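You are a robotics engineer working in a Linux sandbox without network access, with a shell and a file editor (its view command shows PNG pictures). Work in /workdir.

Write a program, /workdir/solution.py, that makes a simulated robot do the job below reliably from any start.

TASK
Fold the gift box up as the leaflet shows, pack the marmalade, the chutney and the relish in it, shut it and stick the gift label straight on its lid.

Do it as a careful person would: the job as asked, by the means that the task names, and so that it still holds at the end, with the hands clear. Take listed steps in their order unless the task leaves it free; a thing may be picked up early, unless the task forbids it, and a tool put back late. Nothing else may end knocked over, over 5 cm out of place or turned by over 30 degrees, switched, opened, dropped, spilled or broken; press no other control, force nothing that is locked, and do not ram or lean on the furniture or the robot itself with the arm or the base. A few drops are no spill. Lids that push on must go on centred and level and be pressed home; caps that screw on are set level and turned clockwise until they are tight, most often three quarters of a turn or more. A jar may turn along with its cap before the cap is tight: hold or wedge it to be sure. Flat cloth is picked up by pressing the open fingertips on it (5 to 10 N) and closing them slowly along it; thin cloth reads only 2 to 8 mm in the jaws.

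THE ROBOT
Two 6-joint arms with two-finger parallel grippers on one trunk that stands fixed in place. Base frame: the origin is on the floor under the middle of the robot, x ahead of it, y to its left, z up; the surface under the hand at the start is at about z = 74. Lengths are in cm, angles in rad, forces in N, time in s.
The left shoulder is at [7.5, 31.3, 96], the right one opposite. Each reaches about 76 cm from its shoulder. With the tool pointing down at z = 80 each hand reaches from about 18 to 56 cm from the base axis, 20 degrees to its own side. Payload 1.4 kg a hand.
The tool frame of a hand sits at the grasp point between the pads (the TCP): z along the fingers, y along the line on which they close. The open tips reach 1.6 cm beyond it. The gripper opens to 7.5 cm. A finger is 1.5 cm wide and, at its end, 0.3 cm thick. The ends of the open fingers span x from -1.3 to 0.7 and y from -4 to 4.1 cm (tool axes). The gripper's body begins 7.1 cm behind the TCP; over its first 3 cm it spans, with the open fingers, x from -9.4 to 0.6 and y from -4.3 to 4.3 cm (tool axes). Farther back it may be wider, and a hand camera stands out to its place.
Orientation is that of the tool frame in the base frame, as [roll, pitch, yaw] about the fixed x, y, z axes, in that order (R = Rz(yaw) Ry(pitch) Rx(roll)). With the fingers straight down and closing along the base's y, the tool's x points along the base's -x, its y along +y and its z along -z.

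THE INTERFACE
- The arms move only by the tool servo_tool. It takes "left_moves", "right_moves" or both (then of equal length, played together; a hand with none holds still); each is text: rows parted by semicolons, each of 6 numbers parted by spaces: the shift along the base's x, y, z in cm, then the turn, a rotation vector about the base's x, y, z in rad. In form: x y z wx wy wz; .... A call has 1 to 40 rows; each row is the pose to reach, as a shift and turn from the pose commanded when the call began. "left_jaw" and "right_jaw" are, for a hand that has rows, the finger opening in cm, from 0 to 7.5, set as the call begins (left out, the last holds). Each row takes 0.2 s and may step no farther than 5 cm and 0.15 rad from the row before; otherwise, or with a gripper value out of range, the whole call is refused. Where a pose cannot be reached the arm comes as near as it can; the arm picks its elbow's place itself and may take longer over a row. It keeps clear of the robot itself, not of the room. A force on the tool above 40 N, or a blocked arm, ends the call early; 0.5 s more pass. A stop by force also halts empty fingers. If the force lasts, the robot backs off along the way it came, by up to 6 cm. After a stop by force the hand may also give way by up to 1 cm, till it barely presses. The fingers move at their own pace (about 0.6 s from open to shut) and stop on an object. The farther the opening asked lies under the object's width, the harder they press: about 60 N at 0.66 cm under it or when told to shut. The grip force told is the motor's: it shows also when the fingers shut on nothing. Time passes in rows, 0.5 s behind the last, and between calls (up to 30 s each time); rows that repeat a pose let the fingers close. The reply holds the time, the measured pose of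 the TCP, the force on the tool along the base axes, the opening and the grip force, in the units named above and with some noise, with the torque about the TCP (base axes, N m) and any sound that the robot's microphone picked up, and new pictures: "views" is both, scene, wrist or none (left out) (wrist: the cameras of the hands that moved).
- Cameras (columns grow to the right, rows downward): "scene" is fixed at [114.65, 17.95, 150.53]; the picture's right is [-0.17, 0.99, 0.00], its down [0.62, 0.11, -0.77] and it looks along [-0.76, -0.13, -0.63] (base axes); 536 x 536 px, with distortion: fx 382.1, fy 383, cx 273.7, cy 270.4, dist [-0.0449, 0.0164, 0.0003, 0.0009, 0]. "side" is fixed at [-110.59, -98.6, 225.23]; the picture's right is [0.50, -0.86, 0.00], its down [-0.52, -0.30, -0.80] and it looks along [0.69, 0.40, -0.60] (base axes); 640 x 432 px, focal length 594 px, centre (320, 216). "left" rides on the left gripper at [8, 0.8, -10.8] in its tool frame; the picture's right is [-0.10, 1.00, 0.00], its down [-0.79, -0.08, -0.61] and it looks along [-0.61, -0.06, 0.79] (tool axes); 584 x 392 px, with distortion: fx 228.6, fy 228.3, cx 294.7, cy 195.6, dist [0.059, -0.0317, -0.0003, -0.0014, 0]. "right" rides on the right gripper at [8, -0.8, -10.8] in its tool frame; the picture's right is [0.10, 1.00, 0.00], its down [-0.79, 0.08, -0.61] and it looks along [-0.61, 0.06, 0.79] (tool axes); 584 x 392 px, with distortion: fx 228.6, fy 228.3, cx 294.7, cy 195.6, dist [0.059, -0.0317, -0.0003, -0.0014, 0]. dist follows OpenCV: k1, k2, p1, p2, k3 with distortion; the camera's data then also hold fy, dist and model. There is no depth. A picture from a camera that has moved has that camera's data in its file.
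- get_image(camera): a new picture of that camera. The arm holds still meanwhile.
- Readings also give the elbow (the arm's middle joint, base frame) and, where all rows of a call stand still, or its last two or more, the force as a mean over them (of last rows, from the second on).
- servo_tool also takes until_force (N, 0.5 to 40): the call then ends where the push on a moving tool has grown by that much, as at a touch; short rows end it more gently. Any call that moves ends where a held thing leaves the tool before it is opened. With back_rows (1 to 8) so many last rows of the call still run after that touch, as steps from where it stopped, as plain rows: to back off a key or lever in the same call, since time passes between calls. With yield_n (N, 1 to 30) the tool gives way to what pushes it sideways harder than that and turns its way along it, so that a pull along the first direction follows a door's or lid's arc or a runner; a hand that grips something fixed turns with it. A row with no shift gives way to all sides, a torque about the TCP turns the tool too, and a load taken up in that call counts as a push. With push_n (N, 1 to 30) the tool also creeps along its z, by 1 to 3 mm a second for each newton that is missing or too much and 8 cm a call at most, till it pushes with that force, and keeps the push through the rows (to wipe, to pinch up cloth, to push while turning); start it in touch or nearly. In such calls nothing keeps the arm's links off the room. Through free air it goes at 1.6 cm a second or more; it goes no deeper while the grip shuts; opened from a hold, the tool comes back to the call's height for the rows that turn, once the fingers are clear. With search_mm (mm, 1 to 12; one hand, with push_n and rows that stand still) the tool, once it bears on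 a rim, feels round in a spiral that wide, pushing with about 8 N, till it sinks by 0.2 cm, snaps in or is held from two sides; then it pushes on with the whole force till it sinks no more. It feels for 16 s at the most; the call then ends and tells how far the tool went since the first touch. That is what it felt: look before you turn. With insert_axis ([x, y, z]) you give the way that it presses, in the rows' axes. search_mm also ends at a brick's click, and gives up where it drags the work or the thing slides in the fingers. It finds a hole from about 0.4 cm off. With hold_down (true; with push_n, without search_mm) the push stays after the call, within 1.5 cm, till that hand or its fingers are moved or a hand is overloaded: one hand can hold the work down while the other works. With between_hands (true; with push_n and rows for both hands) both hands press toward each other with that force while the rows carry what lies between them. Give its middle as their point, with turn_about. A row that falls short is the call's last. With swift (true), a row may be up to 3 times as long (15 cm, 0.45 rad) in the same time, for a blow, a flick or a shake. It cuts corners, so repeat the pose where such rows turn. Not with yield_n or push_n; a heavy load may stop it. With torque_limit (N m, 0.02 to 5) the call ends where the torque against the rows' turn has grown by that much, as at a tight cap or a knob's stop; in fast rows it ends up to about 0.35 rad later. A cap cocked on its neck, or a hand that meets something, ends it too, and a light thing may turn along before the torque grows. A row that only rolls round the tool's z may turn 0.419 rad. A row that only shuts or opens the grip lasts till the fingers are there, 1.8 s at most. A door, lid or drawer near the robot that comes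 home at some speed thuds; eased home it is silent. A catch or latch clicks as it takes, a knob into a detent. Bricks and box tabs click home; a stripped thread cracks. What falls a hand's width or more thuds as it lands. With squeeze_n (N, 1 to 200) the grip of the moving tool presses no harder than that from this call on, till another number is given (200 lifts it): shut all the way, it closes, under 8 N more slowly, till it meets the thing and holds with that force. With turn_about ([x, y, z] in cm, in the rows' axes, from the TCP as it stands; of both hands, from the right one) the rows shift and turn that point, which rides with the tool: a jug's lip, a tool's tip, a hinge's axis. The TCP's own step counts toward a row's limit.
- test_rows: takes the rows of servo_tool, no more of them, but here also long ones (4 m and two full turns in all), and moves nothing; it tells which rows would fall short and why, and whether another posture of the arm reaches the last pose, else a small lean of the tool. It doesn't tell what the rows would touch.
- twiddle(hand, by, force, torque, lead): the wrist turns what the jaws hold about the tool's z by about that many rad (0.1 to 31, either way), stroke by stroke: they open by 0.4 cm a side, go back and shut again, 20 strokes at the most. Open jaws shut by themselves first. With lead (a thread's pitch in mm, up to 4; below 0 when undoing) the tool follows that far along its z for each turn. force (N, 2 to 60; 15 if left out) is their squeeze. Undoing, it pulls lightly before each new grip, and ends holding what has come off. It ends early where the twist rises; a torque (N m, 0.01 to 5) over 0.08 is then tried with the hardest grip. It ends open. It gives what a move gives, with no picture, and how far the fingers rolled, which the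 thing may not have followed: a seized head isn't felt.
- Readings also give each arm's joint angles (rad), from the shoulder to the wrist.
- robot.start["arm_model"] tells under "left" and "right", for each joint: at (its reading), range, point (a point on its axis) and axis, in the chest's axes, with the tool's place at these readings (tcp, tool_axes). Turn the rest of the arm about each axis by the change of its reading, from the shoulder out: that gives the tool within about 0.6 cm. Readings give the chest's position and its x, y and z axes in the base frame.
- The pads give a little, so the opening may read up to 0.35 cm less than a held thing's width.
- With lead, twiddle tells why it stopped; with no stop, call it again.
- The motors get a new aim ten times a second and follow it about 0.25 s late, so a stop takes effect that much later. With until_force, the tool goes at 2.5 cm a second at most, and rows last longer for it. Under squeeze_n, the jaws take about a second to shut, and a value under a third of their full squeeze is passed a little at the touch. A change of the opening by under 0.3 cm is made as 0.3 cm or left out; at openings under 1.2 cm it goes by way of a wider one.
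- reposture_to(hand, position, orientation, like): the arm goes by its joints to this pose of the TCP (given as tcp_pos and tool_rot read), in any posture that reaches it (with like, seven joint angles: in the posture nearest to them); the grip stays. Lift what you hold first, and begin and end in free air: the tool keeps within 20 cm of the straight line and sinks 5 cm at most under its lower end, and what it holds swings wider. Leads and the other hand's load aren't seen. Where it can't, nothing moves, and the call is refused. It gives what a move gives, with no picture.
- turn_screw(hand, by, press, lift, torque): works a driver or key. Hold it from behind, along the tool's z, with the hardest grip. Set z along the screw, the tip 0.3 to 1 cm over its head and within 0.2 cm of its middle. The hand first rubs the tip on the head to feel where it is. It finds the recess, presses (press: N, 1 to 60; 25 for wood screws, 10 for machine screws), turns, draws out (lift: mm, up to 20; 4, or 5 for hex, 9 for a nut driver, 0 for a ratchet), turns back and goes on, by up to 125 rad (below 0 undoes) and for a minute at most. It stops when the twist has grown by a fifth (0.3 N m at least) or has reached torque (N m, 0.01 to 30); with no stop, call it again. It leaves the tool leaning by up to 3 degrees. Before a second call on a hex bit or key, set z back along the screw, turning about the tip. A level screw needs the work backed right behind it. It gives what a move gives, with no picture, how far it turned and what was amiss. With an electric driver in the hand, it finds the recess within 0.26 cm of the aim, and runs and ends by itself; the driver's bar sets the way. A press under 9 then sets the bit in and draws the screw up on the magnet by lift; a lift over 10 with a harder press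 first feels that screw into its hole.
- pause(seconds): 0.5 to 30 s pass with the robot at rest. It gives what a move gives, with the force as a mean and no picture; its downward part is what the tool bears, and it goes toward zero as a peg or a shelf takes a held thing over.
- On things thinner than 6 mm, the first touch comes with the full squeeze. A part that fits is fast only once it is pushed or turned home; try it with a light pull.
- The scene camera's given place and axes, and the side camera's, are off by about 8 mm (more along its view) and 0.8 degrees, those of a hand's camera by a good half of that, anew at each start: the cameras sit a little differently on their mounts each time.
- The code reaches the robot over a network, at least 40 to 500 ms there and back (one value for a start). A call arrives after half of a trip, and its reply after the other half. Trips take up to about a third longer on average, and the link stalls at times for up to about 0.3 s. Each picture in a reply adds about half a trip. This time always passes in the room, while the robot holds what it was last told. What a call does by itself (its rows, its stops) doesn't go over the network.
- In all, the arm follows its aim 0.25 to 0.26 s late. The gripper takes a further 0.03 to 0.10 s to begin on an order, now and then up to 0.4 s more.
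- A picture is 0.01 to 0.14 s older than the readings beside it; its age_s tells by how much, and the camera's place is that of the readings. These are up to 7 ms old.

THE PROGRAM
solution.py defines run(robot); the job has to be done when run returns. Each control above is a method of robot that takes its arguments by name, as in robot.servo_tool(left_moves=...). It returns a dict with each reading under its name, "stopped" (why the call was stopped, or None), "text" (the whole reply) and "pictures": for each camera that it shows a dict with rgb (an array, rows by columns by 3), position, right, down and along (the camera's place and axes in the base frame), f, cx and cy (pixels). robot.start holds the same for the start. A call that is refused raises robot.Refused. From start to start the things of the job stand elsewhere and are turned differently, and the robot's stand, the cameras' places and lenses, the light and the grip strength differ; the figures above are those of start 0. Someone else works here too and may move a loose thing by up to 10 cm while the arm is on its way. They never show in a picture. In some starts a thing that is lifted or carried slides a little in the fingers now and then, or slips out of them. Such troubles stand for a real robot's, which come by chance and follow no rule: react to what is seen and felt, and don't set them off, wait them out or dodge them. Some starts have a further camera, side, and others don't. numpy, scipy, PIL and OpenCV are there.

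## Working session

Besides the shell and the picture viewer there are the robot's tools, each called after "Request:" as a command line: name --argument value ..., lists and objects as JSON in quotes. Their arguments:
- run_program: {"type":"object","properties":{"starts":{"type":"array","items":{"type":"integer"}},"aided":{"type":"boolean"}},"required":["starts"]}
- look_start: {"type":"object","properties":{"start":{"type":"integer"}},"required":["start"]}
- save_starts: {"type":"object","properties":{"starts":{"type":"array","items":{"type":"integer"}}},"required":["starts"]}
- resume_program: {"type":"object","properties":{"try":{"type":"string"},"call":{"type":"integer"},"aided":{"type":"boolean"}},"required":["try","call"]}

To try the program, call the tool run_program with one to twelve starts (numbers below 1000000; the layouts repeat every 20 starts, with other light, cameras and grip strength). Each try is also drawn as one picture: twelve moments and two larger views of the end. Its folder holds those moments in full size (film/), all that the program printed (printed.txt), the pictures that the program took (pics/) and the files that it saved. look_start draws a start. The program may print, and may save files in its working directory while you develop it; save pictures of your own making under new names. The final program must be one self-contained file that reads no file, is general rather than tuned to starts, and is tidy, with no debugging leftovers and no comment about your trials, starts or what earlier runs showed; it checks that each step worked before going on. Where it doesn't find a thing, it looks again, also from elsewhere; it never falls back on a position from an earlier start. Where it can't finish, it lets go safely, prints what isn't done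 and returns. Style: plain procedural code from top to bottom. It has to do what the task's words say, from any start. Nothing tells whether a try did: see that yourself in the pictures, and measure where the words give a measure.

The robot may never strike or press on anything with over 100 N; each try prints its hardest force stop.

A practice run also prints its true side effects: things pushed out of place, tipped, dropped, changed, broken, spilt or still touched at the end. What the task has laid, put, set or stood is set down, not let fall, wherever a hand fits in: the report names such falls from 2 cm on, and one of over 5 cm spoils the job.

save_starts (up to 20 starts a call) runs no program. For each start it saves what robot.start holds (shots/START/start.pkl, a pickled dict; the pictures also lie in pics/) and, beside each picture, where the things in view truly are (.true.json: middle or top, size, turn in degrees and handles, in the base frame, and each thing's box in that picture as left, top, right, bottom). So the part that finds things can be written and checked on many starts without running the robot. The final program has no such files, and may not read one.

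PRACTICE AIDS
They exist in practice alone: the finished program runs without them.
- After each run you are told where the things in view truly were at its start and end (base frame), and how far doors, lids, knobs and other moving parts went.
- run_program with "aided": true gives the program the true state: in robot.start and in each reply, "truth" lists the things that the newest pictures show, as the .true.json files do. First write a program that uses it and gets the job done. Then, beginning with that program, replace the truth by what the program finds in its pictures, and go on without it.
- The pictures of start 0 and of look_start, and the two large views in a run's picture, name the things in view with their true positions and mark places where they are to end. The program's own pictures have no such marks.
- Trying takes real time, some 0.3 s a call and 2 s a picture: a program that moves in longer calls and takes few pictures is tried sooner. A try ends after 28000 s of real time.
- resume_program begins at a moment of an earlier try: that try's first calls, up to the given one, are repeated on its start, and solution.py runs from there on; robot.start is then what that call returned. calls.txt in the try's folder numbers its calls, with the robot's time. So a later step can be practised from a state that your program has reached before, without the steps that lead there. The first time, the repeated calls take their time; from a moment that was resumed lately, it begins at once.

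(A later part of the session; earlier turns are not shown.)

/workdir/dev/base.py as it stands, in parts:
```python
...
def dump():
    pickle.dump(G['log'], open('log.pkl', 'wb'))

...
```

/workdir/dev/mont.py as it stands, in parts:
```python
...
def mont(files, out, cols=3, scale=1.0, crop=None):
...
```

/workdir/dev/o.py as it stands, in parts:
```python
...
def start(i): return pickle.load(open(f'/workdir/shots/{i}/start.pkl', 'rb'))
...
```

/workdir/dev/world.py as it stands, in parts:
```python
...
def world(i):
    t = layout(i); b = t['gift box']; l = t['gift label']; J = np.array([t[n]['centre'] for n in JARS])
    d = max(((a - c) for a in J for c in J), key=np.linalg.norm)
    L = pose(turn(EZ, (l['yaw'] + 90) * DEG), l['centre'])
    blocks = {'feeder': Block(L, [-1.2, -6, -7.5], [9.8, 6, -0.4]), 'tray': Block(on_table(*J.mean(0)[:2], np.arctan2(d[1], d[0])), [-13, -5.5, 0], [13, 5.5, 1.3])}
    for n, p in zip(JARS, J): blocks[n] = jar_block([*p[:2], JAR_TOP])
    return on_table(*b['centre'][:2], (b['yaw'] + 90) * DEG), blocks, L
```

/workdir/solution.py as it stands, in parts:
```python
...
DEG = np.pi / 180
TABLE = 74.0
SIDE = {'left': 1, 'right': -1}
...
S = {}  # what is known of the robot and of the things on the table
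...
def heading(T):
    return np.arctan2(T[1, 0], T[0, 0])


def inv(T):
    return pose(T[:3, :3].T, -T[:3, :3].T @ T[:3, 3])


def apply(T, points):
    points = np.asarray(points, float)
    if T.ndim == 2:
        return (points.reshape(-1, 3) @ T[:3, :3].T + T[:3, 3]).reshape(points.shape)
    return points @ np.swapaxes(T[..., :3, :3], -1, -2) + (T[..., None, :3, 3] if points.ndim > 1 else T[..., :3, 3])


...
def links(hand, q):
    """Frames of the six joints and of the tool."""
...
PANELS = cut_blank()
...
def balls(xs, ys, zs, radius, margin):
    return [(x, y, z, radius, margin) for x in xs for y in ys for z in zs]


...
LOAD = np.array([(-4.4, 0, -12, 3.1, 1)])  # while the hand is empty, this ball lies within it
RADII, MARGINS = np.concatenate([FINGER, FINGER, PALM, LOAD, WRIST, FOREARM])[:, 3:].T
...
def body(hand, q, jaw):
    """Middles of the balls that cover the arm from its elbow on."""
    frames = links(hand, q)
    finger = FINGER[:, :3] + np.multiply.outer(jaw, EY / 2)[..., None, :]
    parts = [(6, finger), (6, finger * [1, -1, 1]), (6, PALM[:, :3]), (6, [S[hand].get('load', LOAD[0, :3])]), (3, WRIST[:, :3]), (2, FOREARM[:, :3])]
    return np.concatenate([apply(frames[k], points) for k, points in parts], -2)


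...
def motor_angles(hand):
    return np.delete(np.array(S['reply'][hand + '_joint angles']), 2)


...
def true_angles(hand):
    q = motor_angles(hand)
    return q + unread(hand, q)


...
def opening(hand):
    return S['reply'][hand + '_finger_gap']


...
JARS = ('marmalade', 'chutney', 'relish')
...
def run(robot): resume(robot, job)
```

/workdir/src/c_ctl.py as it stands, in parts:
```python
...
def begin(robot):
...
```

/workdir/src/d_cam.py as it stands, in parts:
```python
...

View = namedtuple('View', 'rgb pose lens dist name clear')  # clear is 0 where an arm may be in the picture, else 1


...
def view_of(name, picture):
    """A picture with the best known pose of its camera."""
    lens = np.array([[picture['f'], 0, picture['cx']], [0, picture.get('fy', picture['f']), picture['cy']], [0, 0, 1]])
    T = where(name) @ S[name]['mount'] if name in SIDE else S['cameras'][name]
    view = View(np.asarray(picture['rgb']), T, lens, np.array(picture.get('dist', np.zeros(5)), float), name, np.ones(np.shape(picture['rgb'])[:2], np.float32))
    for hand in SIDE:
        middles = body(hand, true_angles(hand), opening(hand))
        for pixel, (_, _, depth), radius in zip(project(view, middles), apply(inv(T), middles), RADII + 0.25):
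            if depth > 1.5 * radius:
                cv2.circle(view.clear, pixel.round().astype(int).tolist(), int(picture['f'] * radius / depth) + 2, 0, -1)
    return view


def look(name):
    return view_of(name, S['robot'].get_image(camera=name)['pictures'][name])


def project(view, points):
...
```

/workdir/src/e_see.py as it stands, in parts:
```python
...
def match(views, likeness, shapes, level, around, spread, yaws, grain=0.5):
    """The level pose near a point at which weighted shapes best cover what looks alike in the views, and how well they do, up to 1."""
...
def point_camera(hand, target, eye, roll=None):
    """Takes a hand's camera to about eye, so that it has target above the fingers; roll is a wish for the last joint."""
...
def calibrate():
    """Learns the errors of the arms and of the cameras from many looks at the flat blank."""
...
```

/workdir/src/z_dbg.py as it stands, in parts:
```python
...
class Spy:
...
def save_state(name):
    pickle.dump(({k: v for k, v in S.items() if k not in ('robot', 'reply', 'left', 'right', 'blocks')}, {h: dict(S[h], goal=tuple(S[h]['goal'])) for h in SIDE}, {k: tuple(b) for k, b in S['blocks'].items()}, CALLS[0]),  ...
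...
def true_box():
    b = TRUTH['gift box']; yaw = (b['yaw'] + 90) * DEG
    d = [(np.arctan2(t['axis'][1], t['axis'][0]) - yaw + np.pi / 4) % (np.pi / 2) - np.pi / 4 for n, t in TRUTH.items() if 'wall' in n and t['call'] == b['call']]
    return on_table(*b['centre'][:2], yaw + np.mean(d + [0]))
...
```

```bash
cd /workdir && cat src/h_pack.py src/i_shut.py src/j_label.py src/z_dbg.py dev/h.py dev/o.py dev/world.py dev/lay.py
```

```text
# ---------------------------------------------------------------- packing

JAR_RADIUS, JAR_HEIGHT, JAR_TOP = 2.2, 4.2, 78.8
JARS = ('marmalade', 'chutney', 'relish')


def jar_block(place):
    return Block(shift(place), [-2, -2, -JAR_HEIGHT], [2, 2, 0])


def jar_plans(top, lean, wide, rise):
    """Ways to reach down over a jar, one for each turn of the hand about it."""
    axes = [turn(EZ, yaw * DEG) @ turn(EY, -lean * DEG) @ DOWN for yaw in range(-180, 180, 10)]
    return [[Step(placed(R, top + height * EZ, [-0.2, 0, 0.5]), jaw) for height, jaw in [(rise, wide), (0.5, wide), (-1.5, wide)]] for R in axes]


def pack_jar(hand, name, spot):
    """Takes a jar and stands it on a spot of the box's floor."""
    block = S['blocks'].pop(name)
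    seat = apply(S['box'], [*spot, CARD + JAR_HEIGHT])
    options = []
    for lean in (0, 15, 25, 35, 45):
        try:
            (take, a), (put, b) = (best_plans(hand, jar_plans(*part), 0, 'pack the ' + name)[0] for part in [(block.pose[:3, 3], lean, 7.5, 4), (seat, lean, 5.2, 7)])
            options.append((a + b + 0.003 * lean, take, put))
        except Trouble:
            pass
    S['blocks'][name] = block
    if not options:
        raise Trouble('the %s hand has no room to pack the %s' % (hand, name))
    _, take, put = min(options, key=lambda option: option[0])
    make_way(other(hand), take + put)
    travel(hand, take[0].pose, 7.5)
    del S['blocks'][name]
    move({hand: take[1:]})
    set_jaw(hand, 0, 1, squeeze_n=200); probe(hand, 'jar')
    S[hand].update(laden=True, load=ZERO)
    move({hand: [Step(shift(6 * EZ) @ take[-1].pose)]}, rest=0)
    travel(hand, put[0].pose)
    move({hand: [step._replace(jaw=0) for step in put[1:]] + [Step(put[-1].pose, 0, -2.5 * EZ)]}, pace=0.7); probe(hand, 'put')
    S[hand].update(laden=False, load=LOAD[0, :3])
    move({hand: [Step(put[-1].pose)]}, rest=0)
    set_jaw(hand, 5.2, 1)
    move({hand: put[1::-1]}, rest=0)
    S['blocks'][name] = jar_block(seat)


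# ---------------------------------------------------------------- shutting the lid

ON_LID = ('lid', 'tuck', 'left wing', 'right wing')
HALF_SHUT, TUCKED = 45, 74


def round_flap(name, stance, tilt, radius, jaw, end):
    """Steps in which one finger takes a flap of the lid round its crease, till the flap and the lid lie between the fingers."""
    place, lean, flip = stance
    frame, rest, nail = crease(name), S['folds'][name], NAIL + flip * (jaw / 2 + 0.15) * EY

    def step(angle, gap=0, out=0):
        force = frame[:3, :3] @ folded(angle) @ EZ * resistance(name, angle) / radius
        return Step(placed(across(frame, tilt, lean, flip), apply(frame, folded(angle) @ [radius + out, place, -0.4 - gap]), nail), jaw, force, nail, {name: angle}, () if gap else ON_LID)
    return [step(rest, 2.5, 3), step(rest, 2)] + [step(angle) for angle in np.linspace(rest, end, 8)]


def lid_grip(name, stance, tilt, depth, jaw, angle):
    """The step in which the fingers reach over a flap's crease."""
    place, lean, flip = stance
    frame = crease(name)
    return Step(placed(across(frame, tilt, lean, flip), apply(frame, folded(tilt) @ [0, place, -depth]), TIP), jaw, ZERO, TIP, {name: angle}, ON_LID)


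def with_lid(step, angle, **folds):
    """A step as it is when the hand has gone along with the lid."""
    folds = {**step.folds, **folds, 'lid': angle}
    return step._replace(pose=panel_frames(folds)['lid'] @ inv(panel_frames()['lid']) @ step.pose, folds=folds)


def against_grip(hand, steps, **options):
    """Takes a hand through steps while the other one, which grips the lid, takes up its push."""
    grip = S[other(hand)]['goal']
    move({hand: steps, other(hand): [grip._replace(force=-step.force, point=apply(inv(grip.pose) @ step.pose, step.point)) for step in steps]}, **options)


def wing_plan(hand):
    """Steps to grip the lid past a flat wing, to fold the wing onto the lid, and to let go of it once the lid is half shut."""
    name, flat = hand + ' wing', {side + ' wing': 175 for side in SIDE}

    def plan(stance):
        grip, clamp = partial(lid_grip, name, stance, -90), lid_grip(name, stance, -90, 2.5, 0, 175)
        return ([grip(-7, 4.5, 0), grip(1.3, 4.5, 0)] + round_flap(name, stance, -90, 4, 6.5, 128) + [clamp]
                + [with_lid(step, HALF_SHUT, **flat) for step in (clamp, grip(2, 3.5, 175), grip(-3, 3.5, 175))])
    choices = [(-SIDE[hand] * place, SIDE[hand] * lean, flip) for place in (6.2, 7.2) for lean in range(-56, 57, 8) for flip in (1, -1)]
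    steps = best_plans(hand, [plan(stance) for stance in choices], [0.004 * abs(stance[1]) for stance in choices], 'fold its wing')[0][0]
    return steps[:2], steps[2:-3], steps[-2:]


def shut_lid(hand):
    """Folds the wings flat onto the lid, lowers them into the box, and pinches the lid and its flap together to lead the flap in behind the front wall."""
    helper = other(hand)
    reach, fold, leave = (dict(zip(SIDE, parts)) for parts in zip(*map(wing_plan, SIDE)))
    make_way(helper, reach[hand])
    travel(hand, reach[hand][0].pose, reach[hand][0].jaw)
    move({hand: reach[hand][1:]})
    set_jaw(hand, 0, 1, squeeze_n=40); probe(hand, 'lid')
    for side in (helper, hand):
        if side == hand:
            set_jaw(hand, reach[hand][0].jaw, 1)
            move({hand: reach[hand][:1]}, rest=0)
        travel(side, fold[side][0].pose, fold[side][0].jaw)
        against_grip(side, fold[side][1:-1], pace=0.5)
        against_grip(side, [fold[side][-1]._replace(jaw=6.5)], rest=0)
        set_jaw(side, 0, 1, squeeze_n=25); probe(side, 'clamp')
        S['folds'][side + ' wing'] = 175
    move({side: [with_lid(fold[side][-1], angle) for angle in np.linspace(S['folds']['lid'], HALF_SHUT, 6)] for side in SIDE})
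    S['folds']['lid'] = HALF_SHUT
    move({hand: leave[hand]}, pace=0.5, rest=0, squeeze_n=200)
    S['folds'][hand + ' wing'] = 90
    S['leave'] = [tuple(step) for step in leave[helper]]; tell('half', 'lid', 'tuck', 'left wing', 'right wing')
    tuck_in(hand, leave[helper])


def tuck_in(hand, leave):
    helper = other(hand)

    def plan(stance):
        grip, wings = partial(lid_grip, 'tuck', stance, -118), {side + ' wing': 90 for side in SIDE}
        return (round_flap('tuck', stance, -118, 3.8, 5.4, 118) + [with_lid(grip(3.3, 3.5, 128), angle, **wings) for angle in np.linspace(S['folds']['lid'], TUCKED, 4)]
                + [with_lid(grip(depth, 4.5, 102), TUCKED, **wings) for depth in (2, -2.5)])
    choices = stances((-5, -2.5, 0, 2.5, 5))
    plans = [plan(stance) for stance in choices]
    room = np.array([min(arms_slack(bodies(hand, step), S[helper]['body']) for step in steps[:11:2]) for steps in plans])
    steps = best_plans(hand, plans, 3 * tightness(room / 3) + [0.005 * abs(lean) + 0.02 * abs(place) for place, lean, _ in choices], 'fold the flap')[0][0]
    travel(hand, steps[0].pose, steps[0].jaw)
    for k in (1, 4, 7): against_grip(hand, steps[k:k + 3], pace=0.5); watch(hand, 'tuck')
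    against_grip(hand, steps[10:11]); watch(hand, 'tuck')
    move({helper: leave}, pace=0.5, rest=0, squeeze_n=200); watch(hand, 'tuck')
    move({hand: steps[11:14]}, pace=0.5); watch(hand, 'tuck')
    move({hand: steps[14:]}, pace=0.5)
    S['folds'].update(steps[-1].folds)


# ---------------------------------------------------------------- the label
# The label's frame: in its middle, x toward the top of its lettering.

LABEL_LENGTH, LABEL_WIDTH, LABEL_LEVEL = 8.5, 6.0, 81.5
LABEL_SEAT = np.array([0.15, -2.2, 6.62])
PEEL_EDGE = pose(turn(EZ, np.pi), [-1.5, 0, 0])


def label_grip(label, stance, jaw, out=0, up=0, back=0):
    """The step in which the fingers reach over the near end of a label."""
    tilt, lean, flip = stance
    frame = label @ PEEL_EDGE
    tip = apply(frame, [out, 0, up] + (1.1 + back) * folded(tilt) @ EZ)
    return Step(placed(across(frame, tilt, lean, flip), tip, pad_end(lean, flip, 0)), jaw, touch=('lid',))


def take_label(hand):
    def plan(stance):
        grip = partial(label_grip, S['label'], stance)
        return [grip(3.5, back=4), grip(3.5), grip(0, -0.5, 3), grip(0, -1.5, 8)]
    choices = [(tilt, lean, flip) for tilt in (-45, -53, -60, -68) for lean in (-20, -10, 0, 10, 20) for flip in (1, -1)]
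    plans = [plan(stance) for stance in choices]
    steps = best_plans(hand, plans, [0.01 * tilt + 0.012 * abs(lean) for tilt, lean, _ in choices], 'take the label')[0][0]
    S['nip'] = next(stance for stance, plan in zip(choices, plans) if plan is steps)[1:]
    travel(hand, steps[0].pose, steps[0].jaw)
    move({hand: steps[1:2]}, pace=0.6); probe(hand, 'at')
    set_jaw(hand, 0, 1, squeeze_n=200); probe(hand, 'shut')
    move({hand: steps[2:]}, pace=0.5)


def stick_label(hand):
    helper, seat = other(hand), S['box'] @ shift(LABEL_SEAT)

    def plan(tilt):
        grip, slopes = partial(label_grip, seat, (tilt, *S['nip'])), np.array([1, 1, 0.5, 0]) * (90 + tilt) * DEG
        return [grip(0, 5.75 * (np.cos(a) - 1), 5.75 * np.sin(a) + up) for a, up in zip(slopes, (3, 0, 0, 0))] + [grip(1, up=0.3), grip(1, up=0.3, out=4)]
    tilts = range(-80, -44, 7)
    steps = best_plans(hand, [plan(tilt) for tilt in tilts], [0.01 * tilt for tilt in tilts], 'lay the label')[0][0]
    holds, spare = presses(helper, [LABEL_SEAT[:2] + [0.8, 0]], [], 8, LABEL_SEAT[2])
    room = np.min([arms_slack(bodies(helper, holds), bodies(hand, step)) for step in steps[3:]], 0)
    T = holds.pose[np.argmin(tightness(spare) + 3 * tightness(room / 3) + 0.7 * holds.pose[:, 2, 2])]
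    S[hand]['load'] = 6 * EZ
    travel(hand, steps[0].pose); label_now('above')
    S[hand]['load'] = LOAD[0, :3]
    move({hand: steps[1:4]}, pace=0.4); label_now('laid')
    travel(helper, shift(2 * EZ) @ T)
    move({helper: [Step(T), Step(T, force=holds.force)]}, pace=0.5); label_now('pressed')
    move({hand: steps[4:]}, pace=0.4); label_now('left'); probe(hand)
    park(hand)
    for x in (2.8, 0, -2.8):
        for y in (-1.7, 1.7):
            at = shift(S['box'][:3, :3] @ [x - 0.8, y, 0]) @ T
            move({helper: [Step(shift(1.8 * EZ) @ place) for place in (S[helper]['goal'].pose, at)] + [Step(at), Step(at, force=holds.force)]}, pace=0.8)
    move({helper: [Step(at), Step(shift(4 * EZ) @ at)]}); label_now('done')


import pickle, os, time
np.set_printoptions(precision=2, suppress=True, linewidth=200)
LOG = []; TRUTH = {}; CALLS = [0]
LONG = {'front wall': 'front', 'back wall': 'back', 'tuck flap': 'tuck', 'lid': 'lid'}
for _s in SIDE: LONG.update({_s + ' front ear': _s + ' front ear', _s + ' back ear': _s + ' back ear', _s + ' outer wall': _s + ' outer', _s + ' wall top': _s + ' top', _s + ' inner wall': _s + ' inner', _s + ' lid wing': _s + ' wing'})
def short(n): return n if ' ' not in n else ''.join(w[0] for w in n.split())
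class Spy:
    def __init__(self, robot): self.r = robot; self.start = robot.start; self.Refused = robot.Refused
    def __getattr__(self, k):
        def f(**kw):
            r = getattr(self.r, k)(**kw); CALLS[0] += 1
            for t in r.get('truth', []) if r.get('pictures') else []: TRUTH[t['name']] = dict(t, call=CALLS[0])
            for l in r['text'].split('\n'):
                if any(w in l for w in ('out of reach', 'sound', 'heard', 'click', 'thud')) and 'can: row 1 (' not in l: print('!!', CALLS[0], l[:170])
            if r.get('stopped'): print('!! stopped', CALLS[0], r['stopped'][:80])
            return r
        return f
def save_state(name):
    pickle.dump(({k: v for k, v in S.items() if k not in ('robot', 'reply', 'left', 'right', 'blocks')}, {h: dict(S[h], goal=tuple(S[h]['goal'])) for h in SIDE}, {k: tuple(b) for k, b in S['blocks'].items()}, CALLS[0]), open(name + '.pkl', 'wb'))
def load_state(robot, path):
    a, arms, blocks, CALLS[0] = pickle.load(open(path if path[0] == '/' else '/workdir/runs/' + path + '.pkl', 'rb'))
    S['worn'] = dict.fromkeys(PANELS, 0); S.update(a); S['blocks'] = {k: Block(*b) for k, b in blocks.items()}
    for h in SIDE: S[h] = dict({'adrift': False, 'laden': False, 'holding': False}, **arms[h]); set_goal(h, Step(*arms[h]['goal']))
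    if robot: S.update(robot=Spy(robot), reply=robot.start)
def truth(*names, cams=('scene', 'left', 'right', 'side')):
    c0 = CALLS[0]
    for cam in cams:
        if cam not in S.get('cameras', cams): continue
        S['robot'].get_image(camera=cam)
        got = {LONG[n[9:]]: t['now'] for n, t in TRUTH.items() if 'now' in t and t['call'] > c0}
        if all(n in got for n in names) and TRUTH['gift box']['call'] > c0: break
    return got
def true_box():
    b = TRUTH['gift box']; yaw = (b['yaw'] + 90) * DEG
    d = [(np.arctan2(t['axis'][1], t['axis'][0]) - yaw + np.pi / 4) % (np.pi / 2) - np.pi / 4 for n, t in TRUTH.items() if 'wall' in n and t['call'] == b['call']]
    return on_table(*b['centre'][:2], yaw + np.mean(d + [0]))
def tell(tag, *names, adopt=True):
    got = truth(*names); T = S.setdefault('gauge', S['box'] @ inv(true_box())) @ true_box(); d = inv(S['box']) @ T
    print(CALLS[0], tag, ' '.join('%s=%.0f' % (short(n), a) + ('(%.0f)' % S['folds'][n] if abs(a - S['folds'][n]) > 1.5 else '') for n, a in sorted(got.items()) if n in names or abs(a - S['folds'][n]) > 1.5),
          'box %.1f %.1f %.0f' % (d[0, 3], d[1, 3], heading(d) / DEG) + (' tilt %s' % TRUTH['gift box']['tilt'] if TRUTH['gift box']['tilt'] else ''))
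    if adopt:
        S['folds'].update(got)
        S['box'] = T
        save_state('c%d' % CALLS[0])
def inbox(p): return apply(inv(S['box']), p)
def descr(step):
    T = inv(S['box']) @ step.pose
    return '(%.1f %.1f %.1f z%+.0f%+.0f%+.0f x%+.0f%+.0f%+.0f)' % (*apply(T, TIP), *T[:3, 2] * 9, *T[:3, 0] * 9)
def say(tag, hand, spare, *steps):
    if S.get('verbose', 1) > 1 or spare < 0.15: print(' ', tag, hand[0], '%.2f' % spare, *[descr(s) for s in steps[:S.get('verbose', 1) * 3 - 3]])
def peek(hand, *names):
    if S.get('robot'): tell('top lag %.1f' % np.linalg.norm(lag(hand)), *names, adopt=False)
class Fake:
    """Robot that follows its aims at once, for trying the planning offline."""
    Refused = KeyError
    def servo_tool(self, **kw):
        CALLS[0] += 1; r = {'stopped': None, 'text': ''}
        for h in SIDE: r.update({h + '_joint angles': np.insert(S[h]['want'] - give(h, S[h]['want'], S[h]['goal'].force, S[h]['goal'].point), 2, 0), h + '_finger_gap': max(S[h]['goal'].jaw, 6.5 * (kw.get('squeeze_n') == 12))})
        return r
    def reposture_to(self, **kw): CALLS[0] += 1; return S['reply']
def offline(path):
    load_state(None, path); S['robot'] = Fake(); S['reply'] = S['robot'].servo_tool(); globals()['tell'] = lambda *a, **k: None; S['verbose'] = 2

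def keep(name, *cams):
    """Saves pictures with the state, for working on the vision offline."""
    pics = {}
    for c in cams or SIDE:
        p = S['robot'].get_image(camera=c)['pictures'][c]; pics[c] = (dict(p), where(c) @ S[c]['mount'] if c in SIDE else None)
    pickle.dump(dict(pics=pics, box=S['box'], folds=dict(S['folds']), bodies={h: body(h, true_angles(h), opening(h)) for h in SIDE}), open('k_%s.pkl' % name, 'wb'))
def why(hand, step, alone=True):
    q, m = ik(hand, step.pose); a = body(hand, q, step.jaw); q2 = q + give(hand, q, step.force, step.point); b = body(hand, q2, step.jaw)
    o = {'limit%s' % q.round(1): (20 * (min(m, (q2 - Q_LOW).min(), (Q_HIGH - q2).min()) - .05), 0), 'arms': (min(arms_gap(a, S[other(hand)]['body'][0]) - 1.5, arms_gap(b, S[other(hand)]['body'][1]) - 2.5), 0)}
    def put(k, g): o[k] = (g.min(), g.argmin())
    put('table', a[:, 2] - TABLE + .6 * ON_FINGER - RADII - MARGINS)
    for k, bl in S['blocks'].items(): put(k, block_distance(bl, a) - RADII - MARGINS)
    for k, f in panel_frames(step.folds).items(): put(k, panel_distance(k, f, a) + 9 * (k in step.touch) * ON_FINGER - RADII - MARGINS)
    put('trunk', np.min([block_distance(bl, p) for bl in TRUNK for p in (a, b)], 0) - RADII - .8)
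    if alone: del o['arms']
    k = min(o, key=lambda k: o[k][0]); return '%s#%d %.2f' % (k, o[k][1], o[k][0])
def chosen(hand, plans, spares, costs, purpose):
    if 'pack' in purpose and S.get('verbose', 1) < 2: return
    steps, spare = plans[costs.argmin()], spares[:, costs.argmin()]
    say(purpose, hand, spare.min(), steps[1], steps[len(steps) // 2], steps[-3])
    if spare.min() < -0.4 and S.get('verbose', 1) > 1:
        full = np.array([[slack(hand, s, True) for s in p] for p in plans])
        for k in np.argsort(-full.min(1))[:3]: print('    step', full[k].argmin(), descr(plans[k][full[k].argmin()]), why(hand, plans[k][full[k].argmin()]))
    elif spare.min() < 0.1: print('  tight: step', spare.argmin(), 'of', len(steps), why(hand, steps[spare.argmin()]))
def probe(hand, tag=''):
    r = S['reply']; g = S[hand]['goal']
    if hand + '_wrist_force' in r: print('   ', CALLS[0], tag, 'at', inbox(apply(where(hand), g.point)), 'lag', S['box'][:3, :3].T @ lag(hand), 'rot', (S['box'][:3, :3].T @ logrot(g.pose[:3, :3] @ where(hand)[:3, :3].T) / DEG).round(0), 'F', (S['box'][:3, :3].T @ r[hand + '_wrist_force']).round(0), 'gap', opening(hand), r[hand + '_finger_force'])
def resume(robot, job):
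    load_state(robot, FROM)
    try: job()
    except Trouble as e: print('TROUBLE', e)
def watch(hand, name):
    if 'Fake' in str(S['robot']): return
    names = [name] + [PANELS[name].parent] * (PANELS[name].parent != 'base'); got = truth(*names); g = S[hand]['goal']
    box = S['gauge'] @ true_box()
    print('   ', CALLS[0], 'want %.0f' % (g.folds or {}).get(name, -1), [got.get(n) for n in names], 'on panel', apply(inv(panel_frames({**got, 'box': box})[name]) @ where(hand), g.point), 'lag', (S['box'][:3, :3].T @ lag(hand)).round(1))
def start_fold(hand, name, places, least=9):
    for k in range(3):
        if S['folds'][name] + ('inner' in name) * S['folds'][name.replace('inner', 'top')] >= least: return
        pinch_up(hand, name, places); tell('pinched', name)
FLAP = lambda s: [(x, s * y) for x in (-4, -2, 0, 2, 4) for y in (18, 20, 22)]
BASE = [(x, y) for x in (-3, -1.5, 0, 1.5, 3) for y in (-8, -6, -4, 4, 6, 8)]
CARRY = [dict(back=a, tuck=b) for a, b in [(20,70),(50,45),(80,20),(110,-10),(135,-40),(153,-60),(130,-35),(105,-15),(85,0)]]
def show(h, tag=''):
    probe(h, tag)
    if 'Fake' not in str(S['robot']): print('      ', {short(k): round(v) for k, v in truth(h + ' outer', h + ' top', h + ' inner').items() if k.split()[-1] in ('outer', 'top', 'inner', 'ear') and k.startswith(h)}, TRUTH['gift box']['tilt'])
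def label_now(tag):
    if 'Fake' in str(S['robot']): return
    for c in ('scene', 'left', 'right'):
        S['robot'].get_image(camera=c)
        if TRUTH.get('gift label', {}).get('call') == CALLS[0]: break
    t = TRUTH['gift label']; print(CALLS[0], tag, apply(inv(true_box()), t['centre']), t['yaw'] - TRUTH['gift box']['yaw'], t['tilt'], t['foot_top_z'], TRUTH['gift box']['centre'])
"""offline helpers for the new code base: exec(open('dev/o.py').read())"""
import sys, json, glob, pickle
sys.path.insert(0, '/workdir/dev')
from mont import mont
from PIL import Image
import solution as s
from solution import *
def start(i): return pickle.load(open(f'/workdir/shots/{i}/start.pkl', 'rb'))
def read_pose(r, h): return pose(Rotation.from_euler('xyz', r[h + '_tool_rot']).as_matrix(), r[h + '_tcp_pos'])
def file_view(f):
    p = json.load(open(f[:-3] + 'json')); p['rgb'] = np.array(Image.open(f).convert('RGB')); name = f[:-4].split('_')[-1]
    if name in SIDE:
        st = start(0); C = camera_pose(p); C[:3, :3] = rotvec(logrot(C[:3, :3]))
        S['reply'][name + '_joint angles'] = np.insert(ik(name, C @ inv(inv(read_pose(st, name)) @ camera_pose(st['pictures'][name])))[0], 2, 0)
    else: S.setdefault('cameras', {}).setdefault(name, camera_pose(p))
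    return view_of(name, p)
def wire(im, v, pts, k=1, col=(0, 255, 0)):
    pts = np.r_[pts, pts[:1]]
    for a, b in zip(pts, pts[1:]):
        uv = project(v, np.linspace(a, b, 12)); uv = uv[uv[:, 0] > -900] * k - .5
        if len(uv) > 1: cv2.polylines(im, [np.round(uv * 16).astype(np.int32)], False, col, 1, cv2.LINE_AA, 4)
def overlay(v, k=1, changes=None):
    im = cv2.resize(v.rgb, None, fx=k, fy=k, interpolation=cv2.INTER_CUBIC)
    for n, T in panel_frames(changes).items(): wire(im, v, apply(T, np.c_[PANELS[n].corners, [CARD] * len(PANELS[n].corners)]), k)
    return im
import io, contextlib
with contextlib.redirect_stdout(io.StringIO()): from lay import layout
def world(i):
    t = layout(i); b = t['gift box']; l = t['gift label']; J = np.array([t[n]['centre'] for n in JARS])
    d = max(((a - c) for a in J for c in J), key=np.linalg.norm)
    L = pose(turn(EZ, (l['yaw'] + 90) * DEG), l['centre'])
    blocks = {'feeder': Block(L, [-1.2, -6, -7.5], [9.8, 6, -0.4]), 'tray': Block(on_table(*J.mean(0)[:2], np.arctan2(d[1], d[0])), [-13, -5.5, 0], [13, 5.5, 1.3])}
    for n, p in zip(JARS, J): blocks[n] = jar_block([*p[:2], JAR_TOP])
    return on_table(*b['centre'][:2], (b['yaw'] + 90) * DEG), blocks, L
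import json,glob
def layout(i):
    T={}
    for f in glob.glob(f'/workdir/shots/{i}/pics/*.true.json'):
        for t in json.load(open(f))['things']: T[t['name']]=t
    return T
if __name__=='__main__':
  for i in range(20):
    T=layout(i)
    g=lambda n:('%3.0f %3.0f'%tuple(T[n]['centre'][:2]) if n in T else '  -   -')
    y=lambda n:('%3.0f'%(T[n]['yaw']+90) if n in T else '  -')
    print('%2d'%i,'box',g('gift box'),y('gift box'),'|',g('marmalade'),g('relish'),'| lab',g('gift label'),y('gift label'),'|',g('gift box leaflet'),y('gift box leaflet'), len(glob.glob(f'shots/{i}/pics/*side.png')))
```

```bash
cd /workdir && cat dev/mont.py && python3 dev/lay.py && ls shots/0/pics && python3 -c "
import json,glob
for t in json.load(open(sorted(glob.glob('shots/0/pics/*scene.true.json'))[0]))['things']:
    if 'gift box ' not in t['name'] or 'leaf' in t['name']: print(t)
" && python3 -c "
import sys; sys.path.insert(0,'dev')
from mont import mont
from PIL import Image
import numpy as np, glob
ims=[np.array(Image.open(glob.glob(f'shots/{i}/pics/*scene.png')[0]).convert('RGB')) for i in (1,3,6,12,15,17)]
mont(ims,3)
"
```

```text
import sys
from PIL import Image, ImageDraw
def mont(files, out, cols=3, scale=1.0, crop=None):
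    ims=[Image.open(f).convert('RGB') if isinstance(f,str) else Image.fromarray(f) for f in files]
    if crop: ims=[i.crop(crop) for i in ims]
    ims=[i.resize((int(i.size[0]*scale),int(i.size[1]*scale)),Image.LANCZOS) for i in ims]
    w=max(i.size[0] for i in ims);h=max(i.size[1] for i in ims)
    W=Image.new('RGB',(w*min(cols,len(ims)),h*((len(ims)+cols-1)//cols)))
    for k,i in enumerate(ims):
        W.paste(i,((k%cols)*w,(k//cols)*h))
        t=files[k].split('/')[-1] if isinstance(files[k],str) else str(k)
        d=ImageDraw.Draw(W); d.rectangle([(k%cols)*w,(k//cols)*h,(k%cols)*w+7*len(t),(k//cols)*h+12],fill='black'); d.text(((k%cols)*w+2,(k//cols)*h),t,fill='yellow')
    W.save(out)
if __name__=='__main__':
    mont(sys.argv[3:],'v/a.png',int(sys.argv[1]),float(sys.argv[2]))
 0 box  31  -8  12 |  44  37  50  22 | lab  39 -46 -39 |   -   -   - 1
 1 box  32 -16  15 |  47  34  34  23 | lab  42 -46 -31 |   -   -   - 1
 2 box  26 -13  24 |  30  15  38  30 | lab  35 -54 -32 |   -   -   - 1
 3 box  27  -8  -8 |  39  26  23  22 | lab  49 -39  30 |   -   -   - 1
 4 box  26 -15 -32 |  37  34  34  18 | lab  27 -49  -1 |   -   -   - 1
 5 box  34   8  24 |  29  40  42  51 | lab  46 -34  12 |   -   -   - 1
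 6 box  41  -3   1 |  40  32  56  34 | lab  53 -38  10 |   -   -   - 1
 7 box  33  -5 -13 |  64  24  47  23 | lab  34 -44 -14 |   -   -   - 1
 8 box  41  -6  14 |  49  30  63  22 | lab  55 -48  30 |   -   -   - 1
 9 box  35   2  11 |  44  28  34  41 | lab  42 -32 -20 |   -   -   - 1
10 box  34   4  18 |  51  47  44  32 | lab  46 -43  41 |   -   -   - 1
11 box  37  -3 -11 |  34  32  51  33 | lab  41 -38  28 |   -   -   - 1
12 box  25   4 -20 |  47  37  31  39 | lab  45 -35  50 |   -   -   - 1
13 box  34 -11 -20 |  60  27  58  11 | lab  36 -46 -23 |   -   -   - 1
14 box  30 -12   9 |  30  24  40  37 | lab  41 -46 -11 |   -   -   - 1
15 box  27 -14   6 |  51   4  62  17 | lab  24 -63  -3 |   -   -   - 1
16 box  26 -10  33 |  30  33  40  20 | lab  25 -48  28 |   -   -   - 1
17 box  42 -16  -4 |  57  11  44  21 | lab  40 -53 -31 |   -   -   - 1
18 box  39 -18  10 |  65   7  49   6 | lab  27 -62 -11 |   -   -   - 1
19 box  32  -3  46 |  25  40  40  33 | lab  45 -40  35 |   -   -   - 1
000_left.json
000_left.png
000_left.true.json
000_right.json
000_right.png
000_right.true.json
000_scene.json
000_scene.png
000_scene.true.json
000_side.json
000_side.png
000_side.true.json
{'name': 'gift box', 'centre': [30.9, -8.1, 74.1], 'size': [19.6, 11.3, 0.3], 'yaw': -78.0, 'tilt': 0, 'foot_top_z': [74.0, 74.3], 'box': [200, 272, 268, 300]}
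{'name': 'marmalade', 'centre': [43.5, 37.0, 76.7], 'size': [4.4, 4.4, 4.2], 'yaw': -167.0, 'tilt': 0, 'foot_top_z': [74.6, 78.8], 'box': [381, 317, 401, 340]}
{'name': 'chutney', 'centre': [46.7, 29.4, 76.7], 'size': [4.4, 4.4, 4.2], 'yaw': -158.0, 'tilt': 0, 'foot_top_z': [74.6, 78.8], 'box': [352, 323, 372, 346]}
{'name': 'relish', 'centre': [49.8, 21.9, 76.7], 'size': [4.4, 4.4, 4.2], 'yaw': -149.0, 'tilt': 0, 'foot_top_z': [74.6, 78.8], 'box': [322, 328, 341, 352]}
{'name': 'gift label', 'centre': [39.3, -45.5, 81.5], 'size': [6.0, 8.5, 0.0], 'yaw': -129.0, 'tilt': 0, 'foot_top_z': [81.4, 81.6], 'box': [82, 260, 118, 283]}Traceback (most recent call last):
    format = EXTENSION[ext]
             ~~~~~~~~~^^^^^
KeyError: ''

The above exception was the direct cause of the following exception:

Traceback (most recent call last):
  File "<string>", line 7, in <module>
    mont(ims,3)
    ~~~~^^^^^^^
  File "/workdir/dev/mont.py", line 13, in mont
    W.save(out)
    ~~~~~~^^^^^
ValueError: unknown file extension: 
```

View /workdir/v/a.png

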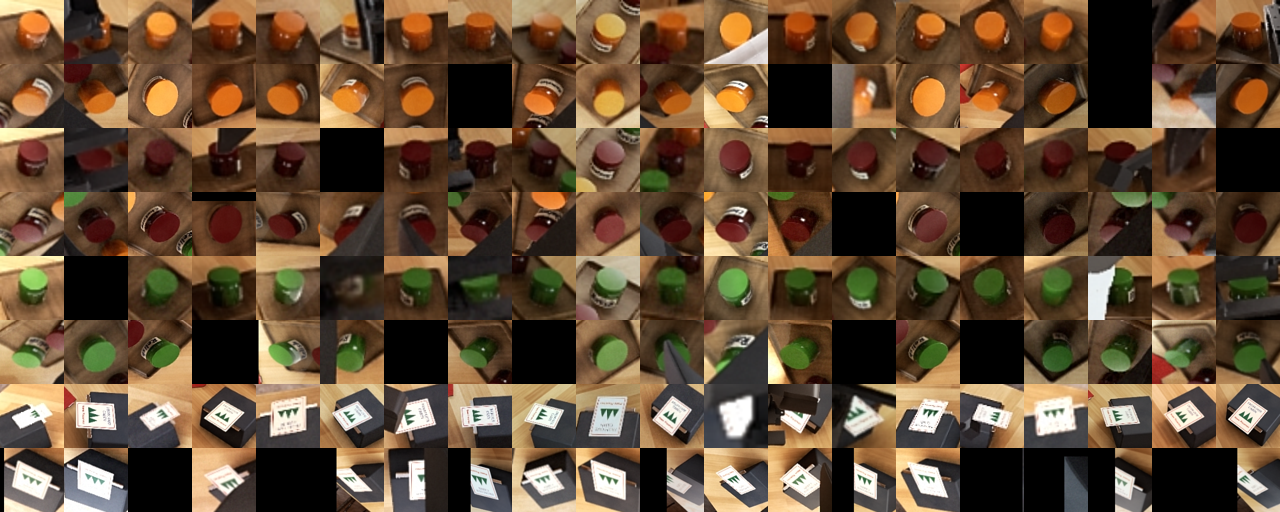

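```bash
cd /workdir && python3 dev/mont.py 3 0.9 $(for i in 1 3 6 12 15 17; do echo shots/$i/pics/000_scene.png; done)
```

```text
(no output)
```

View /workdir/v/a.png

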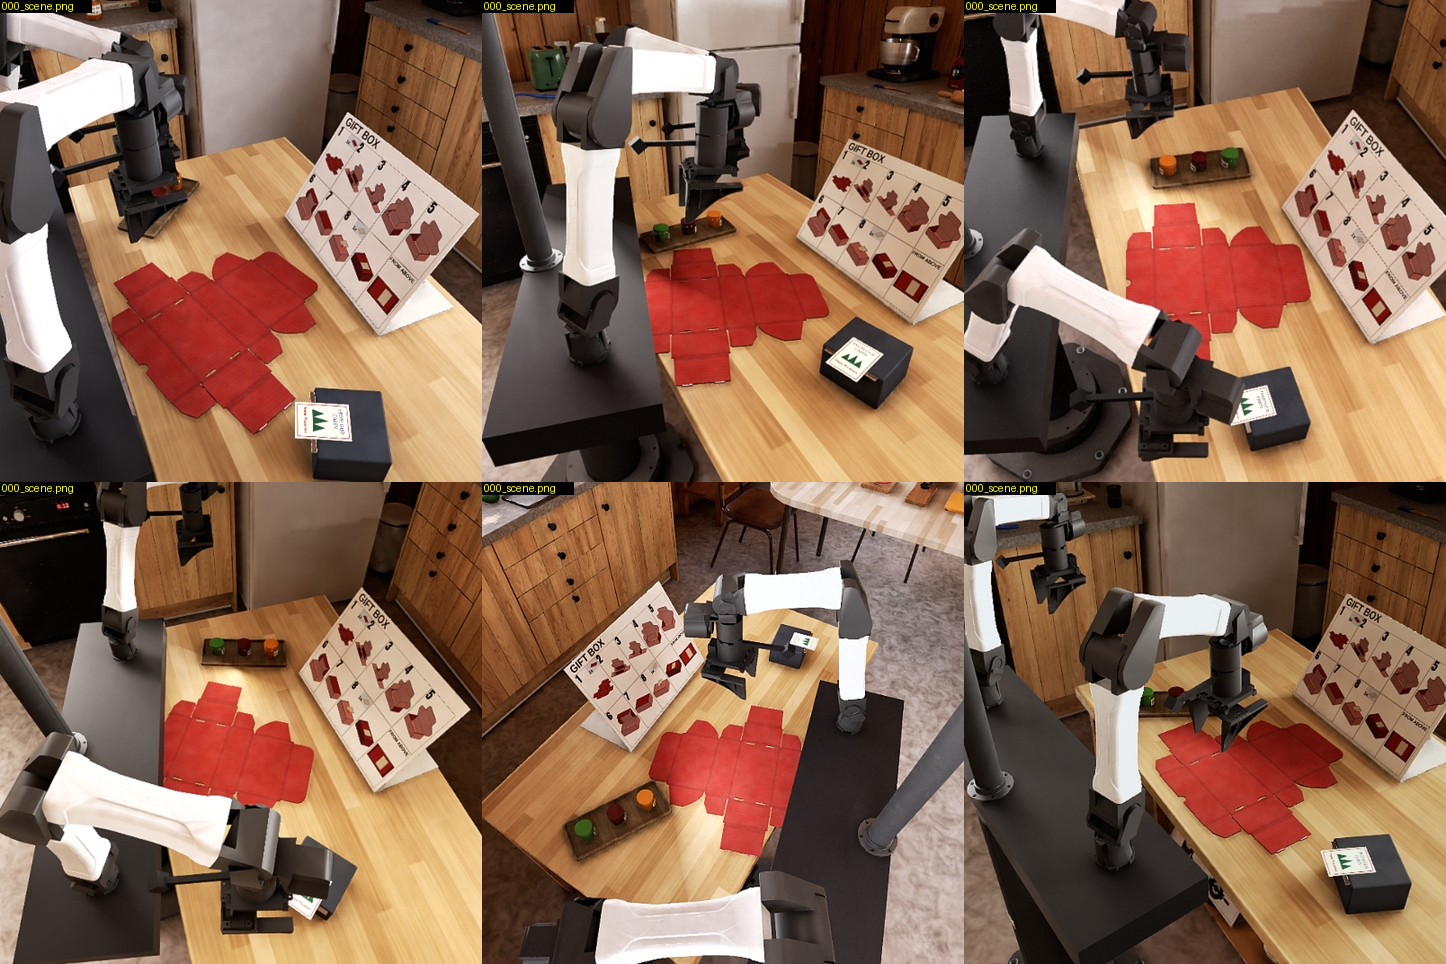

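```bash
cd /workdir && ls runs/097_start9 runs/097_start9/pics | head -24; head -c 600 runs/097_start9/calls.txt; echo; tail -3 runs/097_start9/calls.txt | cut -c1-200; du -sh runs; grep -l leaflet runs/*/*.txt runs/*/*.json 2>/dev/null | head -3; grep -l leaflet runs/00[1-9]*/pics/*.json | head -3
```

```text
runs/097_start9:
c477.pkl
calls.txt
film
film.png
pics
printed.txt
solution.py

runs/097_start9/pics:
526_scene.json
526_scene.png
529_scene.json
529_scene.png
531_scene.json
531_scene.png
535_scene.json
535_scene.png
537_scene.json
537_scene.png
548_scene.json
548_scene.png
551_scene.json
551_scene.png
1 1.0 s reposture_to
2 1.8 s reposture_to
3 5.6 s servo_tool
4 10.1 s servo_tool
5 12.2 s servo_tool
6 18.0 s servo_tool
7 20.4 s servo_tool
8 23.7 s servo_tool
9 25.9 s servo_tool
10 33.0 s servo_tool
11 37.8 s servo_tool
12 42.5 s servo_tool
13 44.6 s servo_tool
14 50.4 s servo_tool
15 52.6 s servo_tool
16 54.7 s servo_tool
17 57.0 s servo_tool
18 64.0 s servo_tool
19 68.8 s servo_tool
20 68.8 s get_image
21 76.3 s servo_tool
22 83.9 s servo_tool
23 88.5 s servo_tool
24 89.5 s servo_tool
25 90.5 s servo_tool
26 92.5 s servo_tool
27 92.5 s get_image
28 95.8 s servo_tool
29 100.1 s servo_tool

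476 1157.0 s servo_tool
477 1157.1 s get_image
478 1157.1 s get_image
948M	runs
runs/089_start9/printed.txtgrep: runs/00[1-9]*/pics/*.json: No such file or directory
```

```bash
cd /workdir && grep -o "{[^{}]*leaflet[^{}]*}" runs/089_start9/printed.txt | head -2; grep leaflet runs/089_start9/printed.txt | cut -c1-400 | head -3; python3 - <<'E'
import json,glob
seen=set()
for f in glob.glob('shots/*/pics/*.true.json'):
    for t in json.load(open(f))['things']:
        if t['name'] not in seen and 'now' not in t:
            seen.add(t['name']); print(f[6:9],t['name'],t.get('size'))
E
```

```text
['tray', 'jars', 'feeder', 'leaflet']
3/p gift box [19.6, 11.3, 0.3]
3/p marmalade [4.4, 4.4, 4.2]
3/p gift box inside [15.2, 8.6]
3/p chutney [4.4, 4.4, 4.2]
3/p relish [4.4, 4.4, 4.2]
3/p gift label [6.0, 8.5, 0.0]
3/p jar tray [11.0, 26.0, 1.3]
8/p label feeder [12.0, 11.8, 7.5]
```

```bash
cd /workdir && python3 - <<'E'
import re
p='src/d_cam.py'; s=open(p).read()
old=s[s.index("    for hand in SIDE:\n        middles = body"):s.index("def look(")]
new='''    parts = [PLATFORM]
    for hand in SIDE:
        q = true_angles(hand)
        parts += [np.c_[body(hand, q, opening(hand)), RADII + 0.25], np.linspace([6, 30 * SIDE[hand], 92, 7], [*links(hand, q)[2][:3, 3], 6], 8)]
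    parts = np.concatenate(parts)
    for pixel, (x, y, depth), radius in zip(project(view, parts[:, :3]), apply(inv(T), parts[:, :3]), parts[:, 3]):
        if depth > 1.5 * radius:
            size = picture['f'] * radius / depth * np.array([np.linalg.norm([x, y, depth]) / depth, 1]) + 2
            cv2.ellipse(view.clear, pixel.round().astype(int).tolist(), size.astype(int).tolist(), np.arctan2(y, x) / DEG, 0, 360, 0, -1)
    return view


'''
s=s.replace(old,new)
s=s.replace("# clear is 0 where an arm may be in the picture, else 1\n","# clear is 0 where the robot may be in the picture, else 1\nPLATFORM = np.array(balls(range(-5, 16, 4), range(-42, 43, 3), [83.5], 3.6, 0) + balls([0], [0], range(88, 170, 4), 5, 0))[:, :4]\n")
open(p,'w').write(s)
p='src/z_dbg.py'; s=open(p).read()
s=s.replace("S['worn'] = dict.fromkeys(PANELS, 0); S.update(a)","S.update(worn=dict.fromkeys(PANELS, 0), caution=0, clicks=0); S.update(a)")
s=s.replace("{'adrift': False, 'laden'","{'load': LOAD[0, :3], 'laden'")
s+='''
_look = look
def look(name):
    v = _look(name); enc = lambda a: cv2.imencode('.png', a.astype(np.uint8), [cv2.IMWRITE_PNG_COMPRESSION, 1])[1]
    pickle.dump(dict(view=(enc(v.rgb), v.pose, v.lens, v.dist, v.name, enc(v.clear)), call=CALLS[0], tag=S.get('tag'), box=S['box'], folds=dict(S['folds']), q={h: motor_angles(h) for h in SIDE}, gaps={h: opening(h) for h in SIDE},
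                     truth={n: t for n, t in TRUTH.items() if t['call'] == CALLS[0]}), open('views.pkl', 'ab'))
    return v
def scratch(robot, job):
    t0 = time.time(); begin(Spy(robot))
    for t in robot.start.get('truth', []): TRUTH[t['name']] = dict(t, call=0)
    try: job()
    except Trouble as e: print('TROUBLE', e)
    print('real %.0f cpu %.0f' % (time.time() - t0, time.process_time()))
'''
open(p,'w').write(s)
p='dev/o.py'; s=open(p).read()
s+='''def records(run):
    f = open(glob.glob(f'/workdir/runs/{int(run):03d}_*/views.pkl')[0], 'rb'); out = []
    while True:
        try: r = pickle.load(f)
        except EOFError: return out
        v = r['view']; r['view'] = View(cv2.imdecode(v[0], 1), *v[1:5], cv2.imdecode(v[5], 0).astype(np.float32)); out.append(r)
class Still:
    Refused = KeyError
    def __init__(self, st): self.start = st
    def reposture_to(self, **kw): return self.start
def start_views(i):
    st = start(i); begin(Still(st)); return [view_of(*it) for it in st['pictures'].items()]
'''
open(p,'w').write(s)
E
cat > mk <<'E'
#!/bin/bash
# ./mk dev/fX.py : from-scratch build
cd /workdir; (cat src/[a-y]_*.py src/z_dbg.py dev/h.py $1; echo "def run(robot): scratch(robot, job)") > solution.py; python3 -c "import solution"
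E
chmod +x mk
cat > dev/f1.py <<'E'
def job():
    calibrate()
    S['tag'] = 'fixed'
    for c in S['cameras']: look(c)
    d = inv(true_box()) @ S['box']; print('gauge', d[:2, 3], heading(d) / DEG)
    J = np.mean([TRUTH[n]['centre'] for n in JARS], 0); L = np.array(TRUTH['gift label']['centre'])
    S['tag'] = 'jars'; point_camera('left', J, J + [-2, 0, 24]); look('left')
    S['tag'] = 'label'; point_camera('right', L, L + [-2, 0, 18]); look('right')
    S['tag'] = 'ahead'
    for h, s in SIDE.items(): point_camera(h, np.array([62, 10 * s, 76.]), np.array([36, 25 * s, 112.])); look(h)
    save_state('cal')
E
./mk dev/f1.py; cat > dev/t1.py <<'E'
exec(open('dev/o.py').read()); exec(open('dev/world.py').read())
import time
for i in range(20):
    vs = start_views(i); t=time.time()
    T, fit = match(vs, like_card, [(OUTLINE, 1)], TABLE, (40, 0), 45, np.arange(-90, 91, 3) * DEG)
    d = inv(world(i)[0]) @ T; print(i, '%.1f %.1f %.0f fit %.2f %.1fs |' % (*d[:2,3], heading(d)/DEG, fit, time.time()-t), end=' ')
vs = start_views(3)
mont([(v.rgb*(0.5+0.5*v.clear[...,None])+(1-v.clear[...,None])*[0,60,0]).astype(np.uint8) for v in vs],'v/a.png',4,.6)
E
OMP_NUM_THREADS=1 python3 -c "exec(open('dev/t1.py').read())"
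```

```text
0 0.0 -0.4 -0 fit 0.79 0.1s | 1 -1.6 -0.3 0 fit 0.83 0.1s | 2 0.5 2.2 -0 fit 0.62 0.1s | 3 -0.4 0.4 -1 fit 0.78 0.1s | 4 2.2 -1.3 2 fit 0.75 0.1s | 5 -0.2 -1.0 -0 fit 0.76 0.1s | 6 0.2 1.6 -1 fit 0.78 0.1s | 7 -0.3 1.0 1 fit 0.81 0.1s | 8 0.6 0.2 1 fit 0.65 0.1s | 9 0.1 -0.6 1 fit 0.74 0.1s | 10 -0.3 0.2 0 fit 0.85 0.1s | 11 0.9 1.0 -1 fit 0.80 0.1s | 12 -0.0 -0.5 -1 fit 0.57 0.1s | 13 -0.7 1.1 -1 fit 0.77 0.1s | 14 -1.1 -1.2 -0 fit 0.79 0.1s | 15 0.9 0.2 3 fit 0.77 0.1s | 16 -1.1 0.1 0 fit 0.83 0.1s | 17 0.3 -0.2 -2 fit 0.79 0.1s | 18 0.1 -0.1 -1 fit 0.72 0.1s | 19 0.9 0.4 -1 fit 0.83 0.1s | 
```

View /workdir/v/a.png

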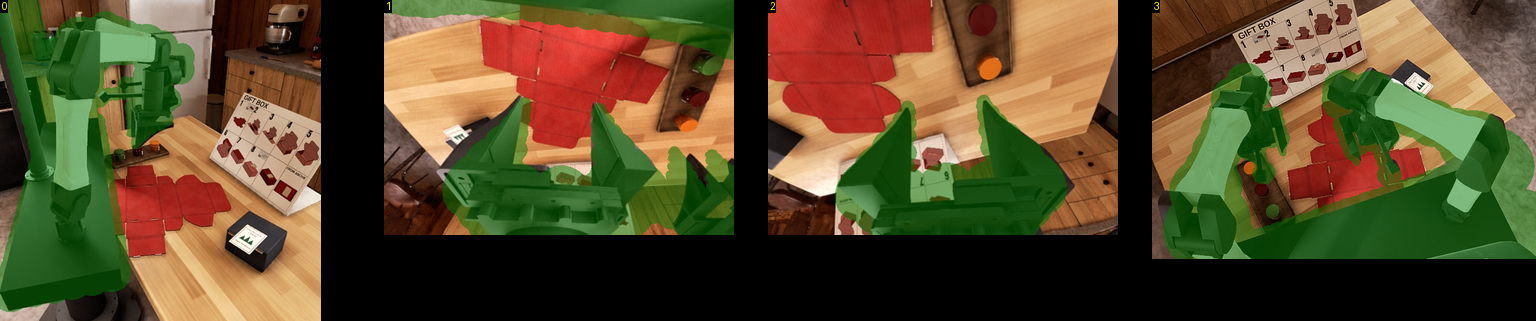

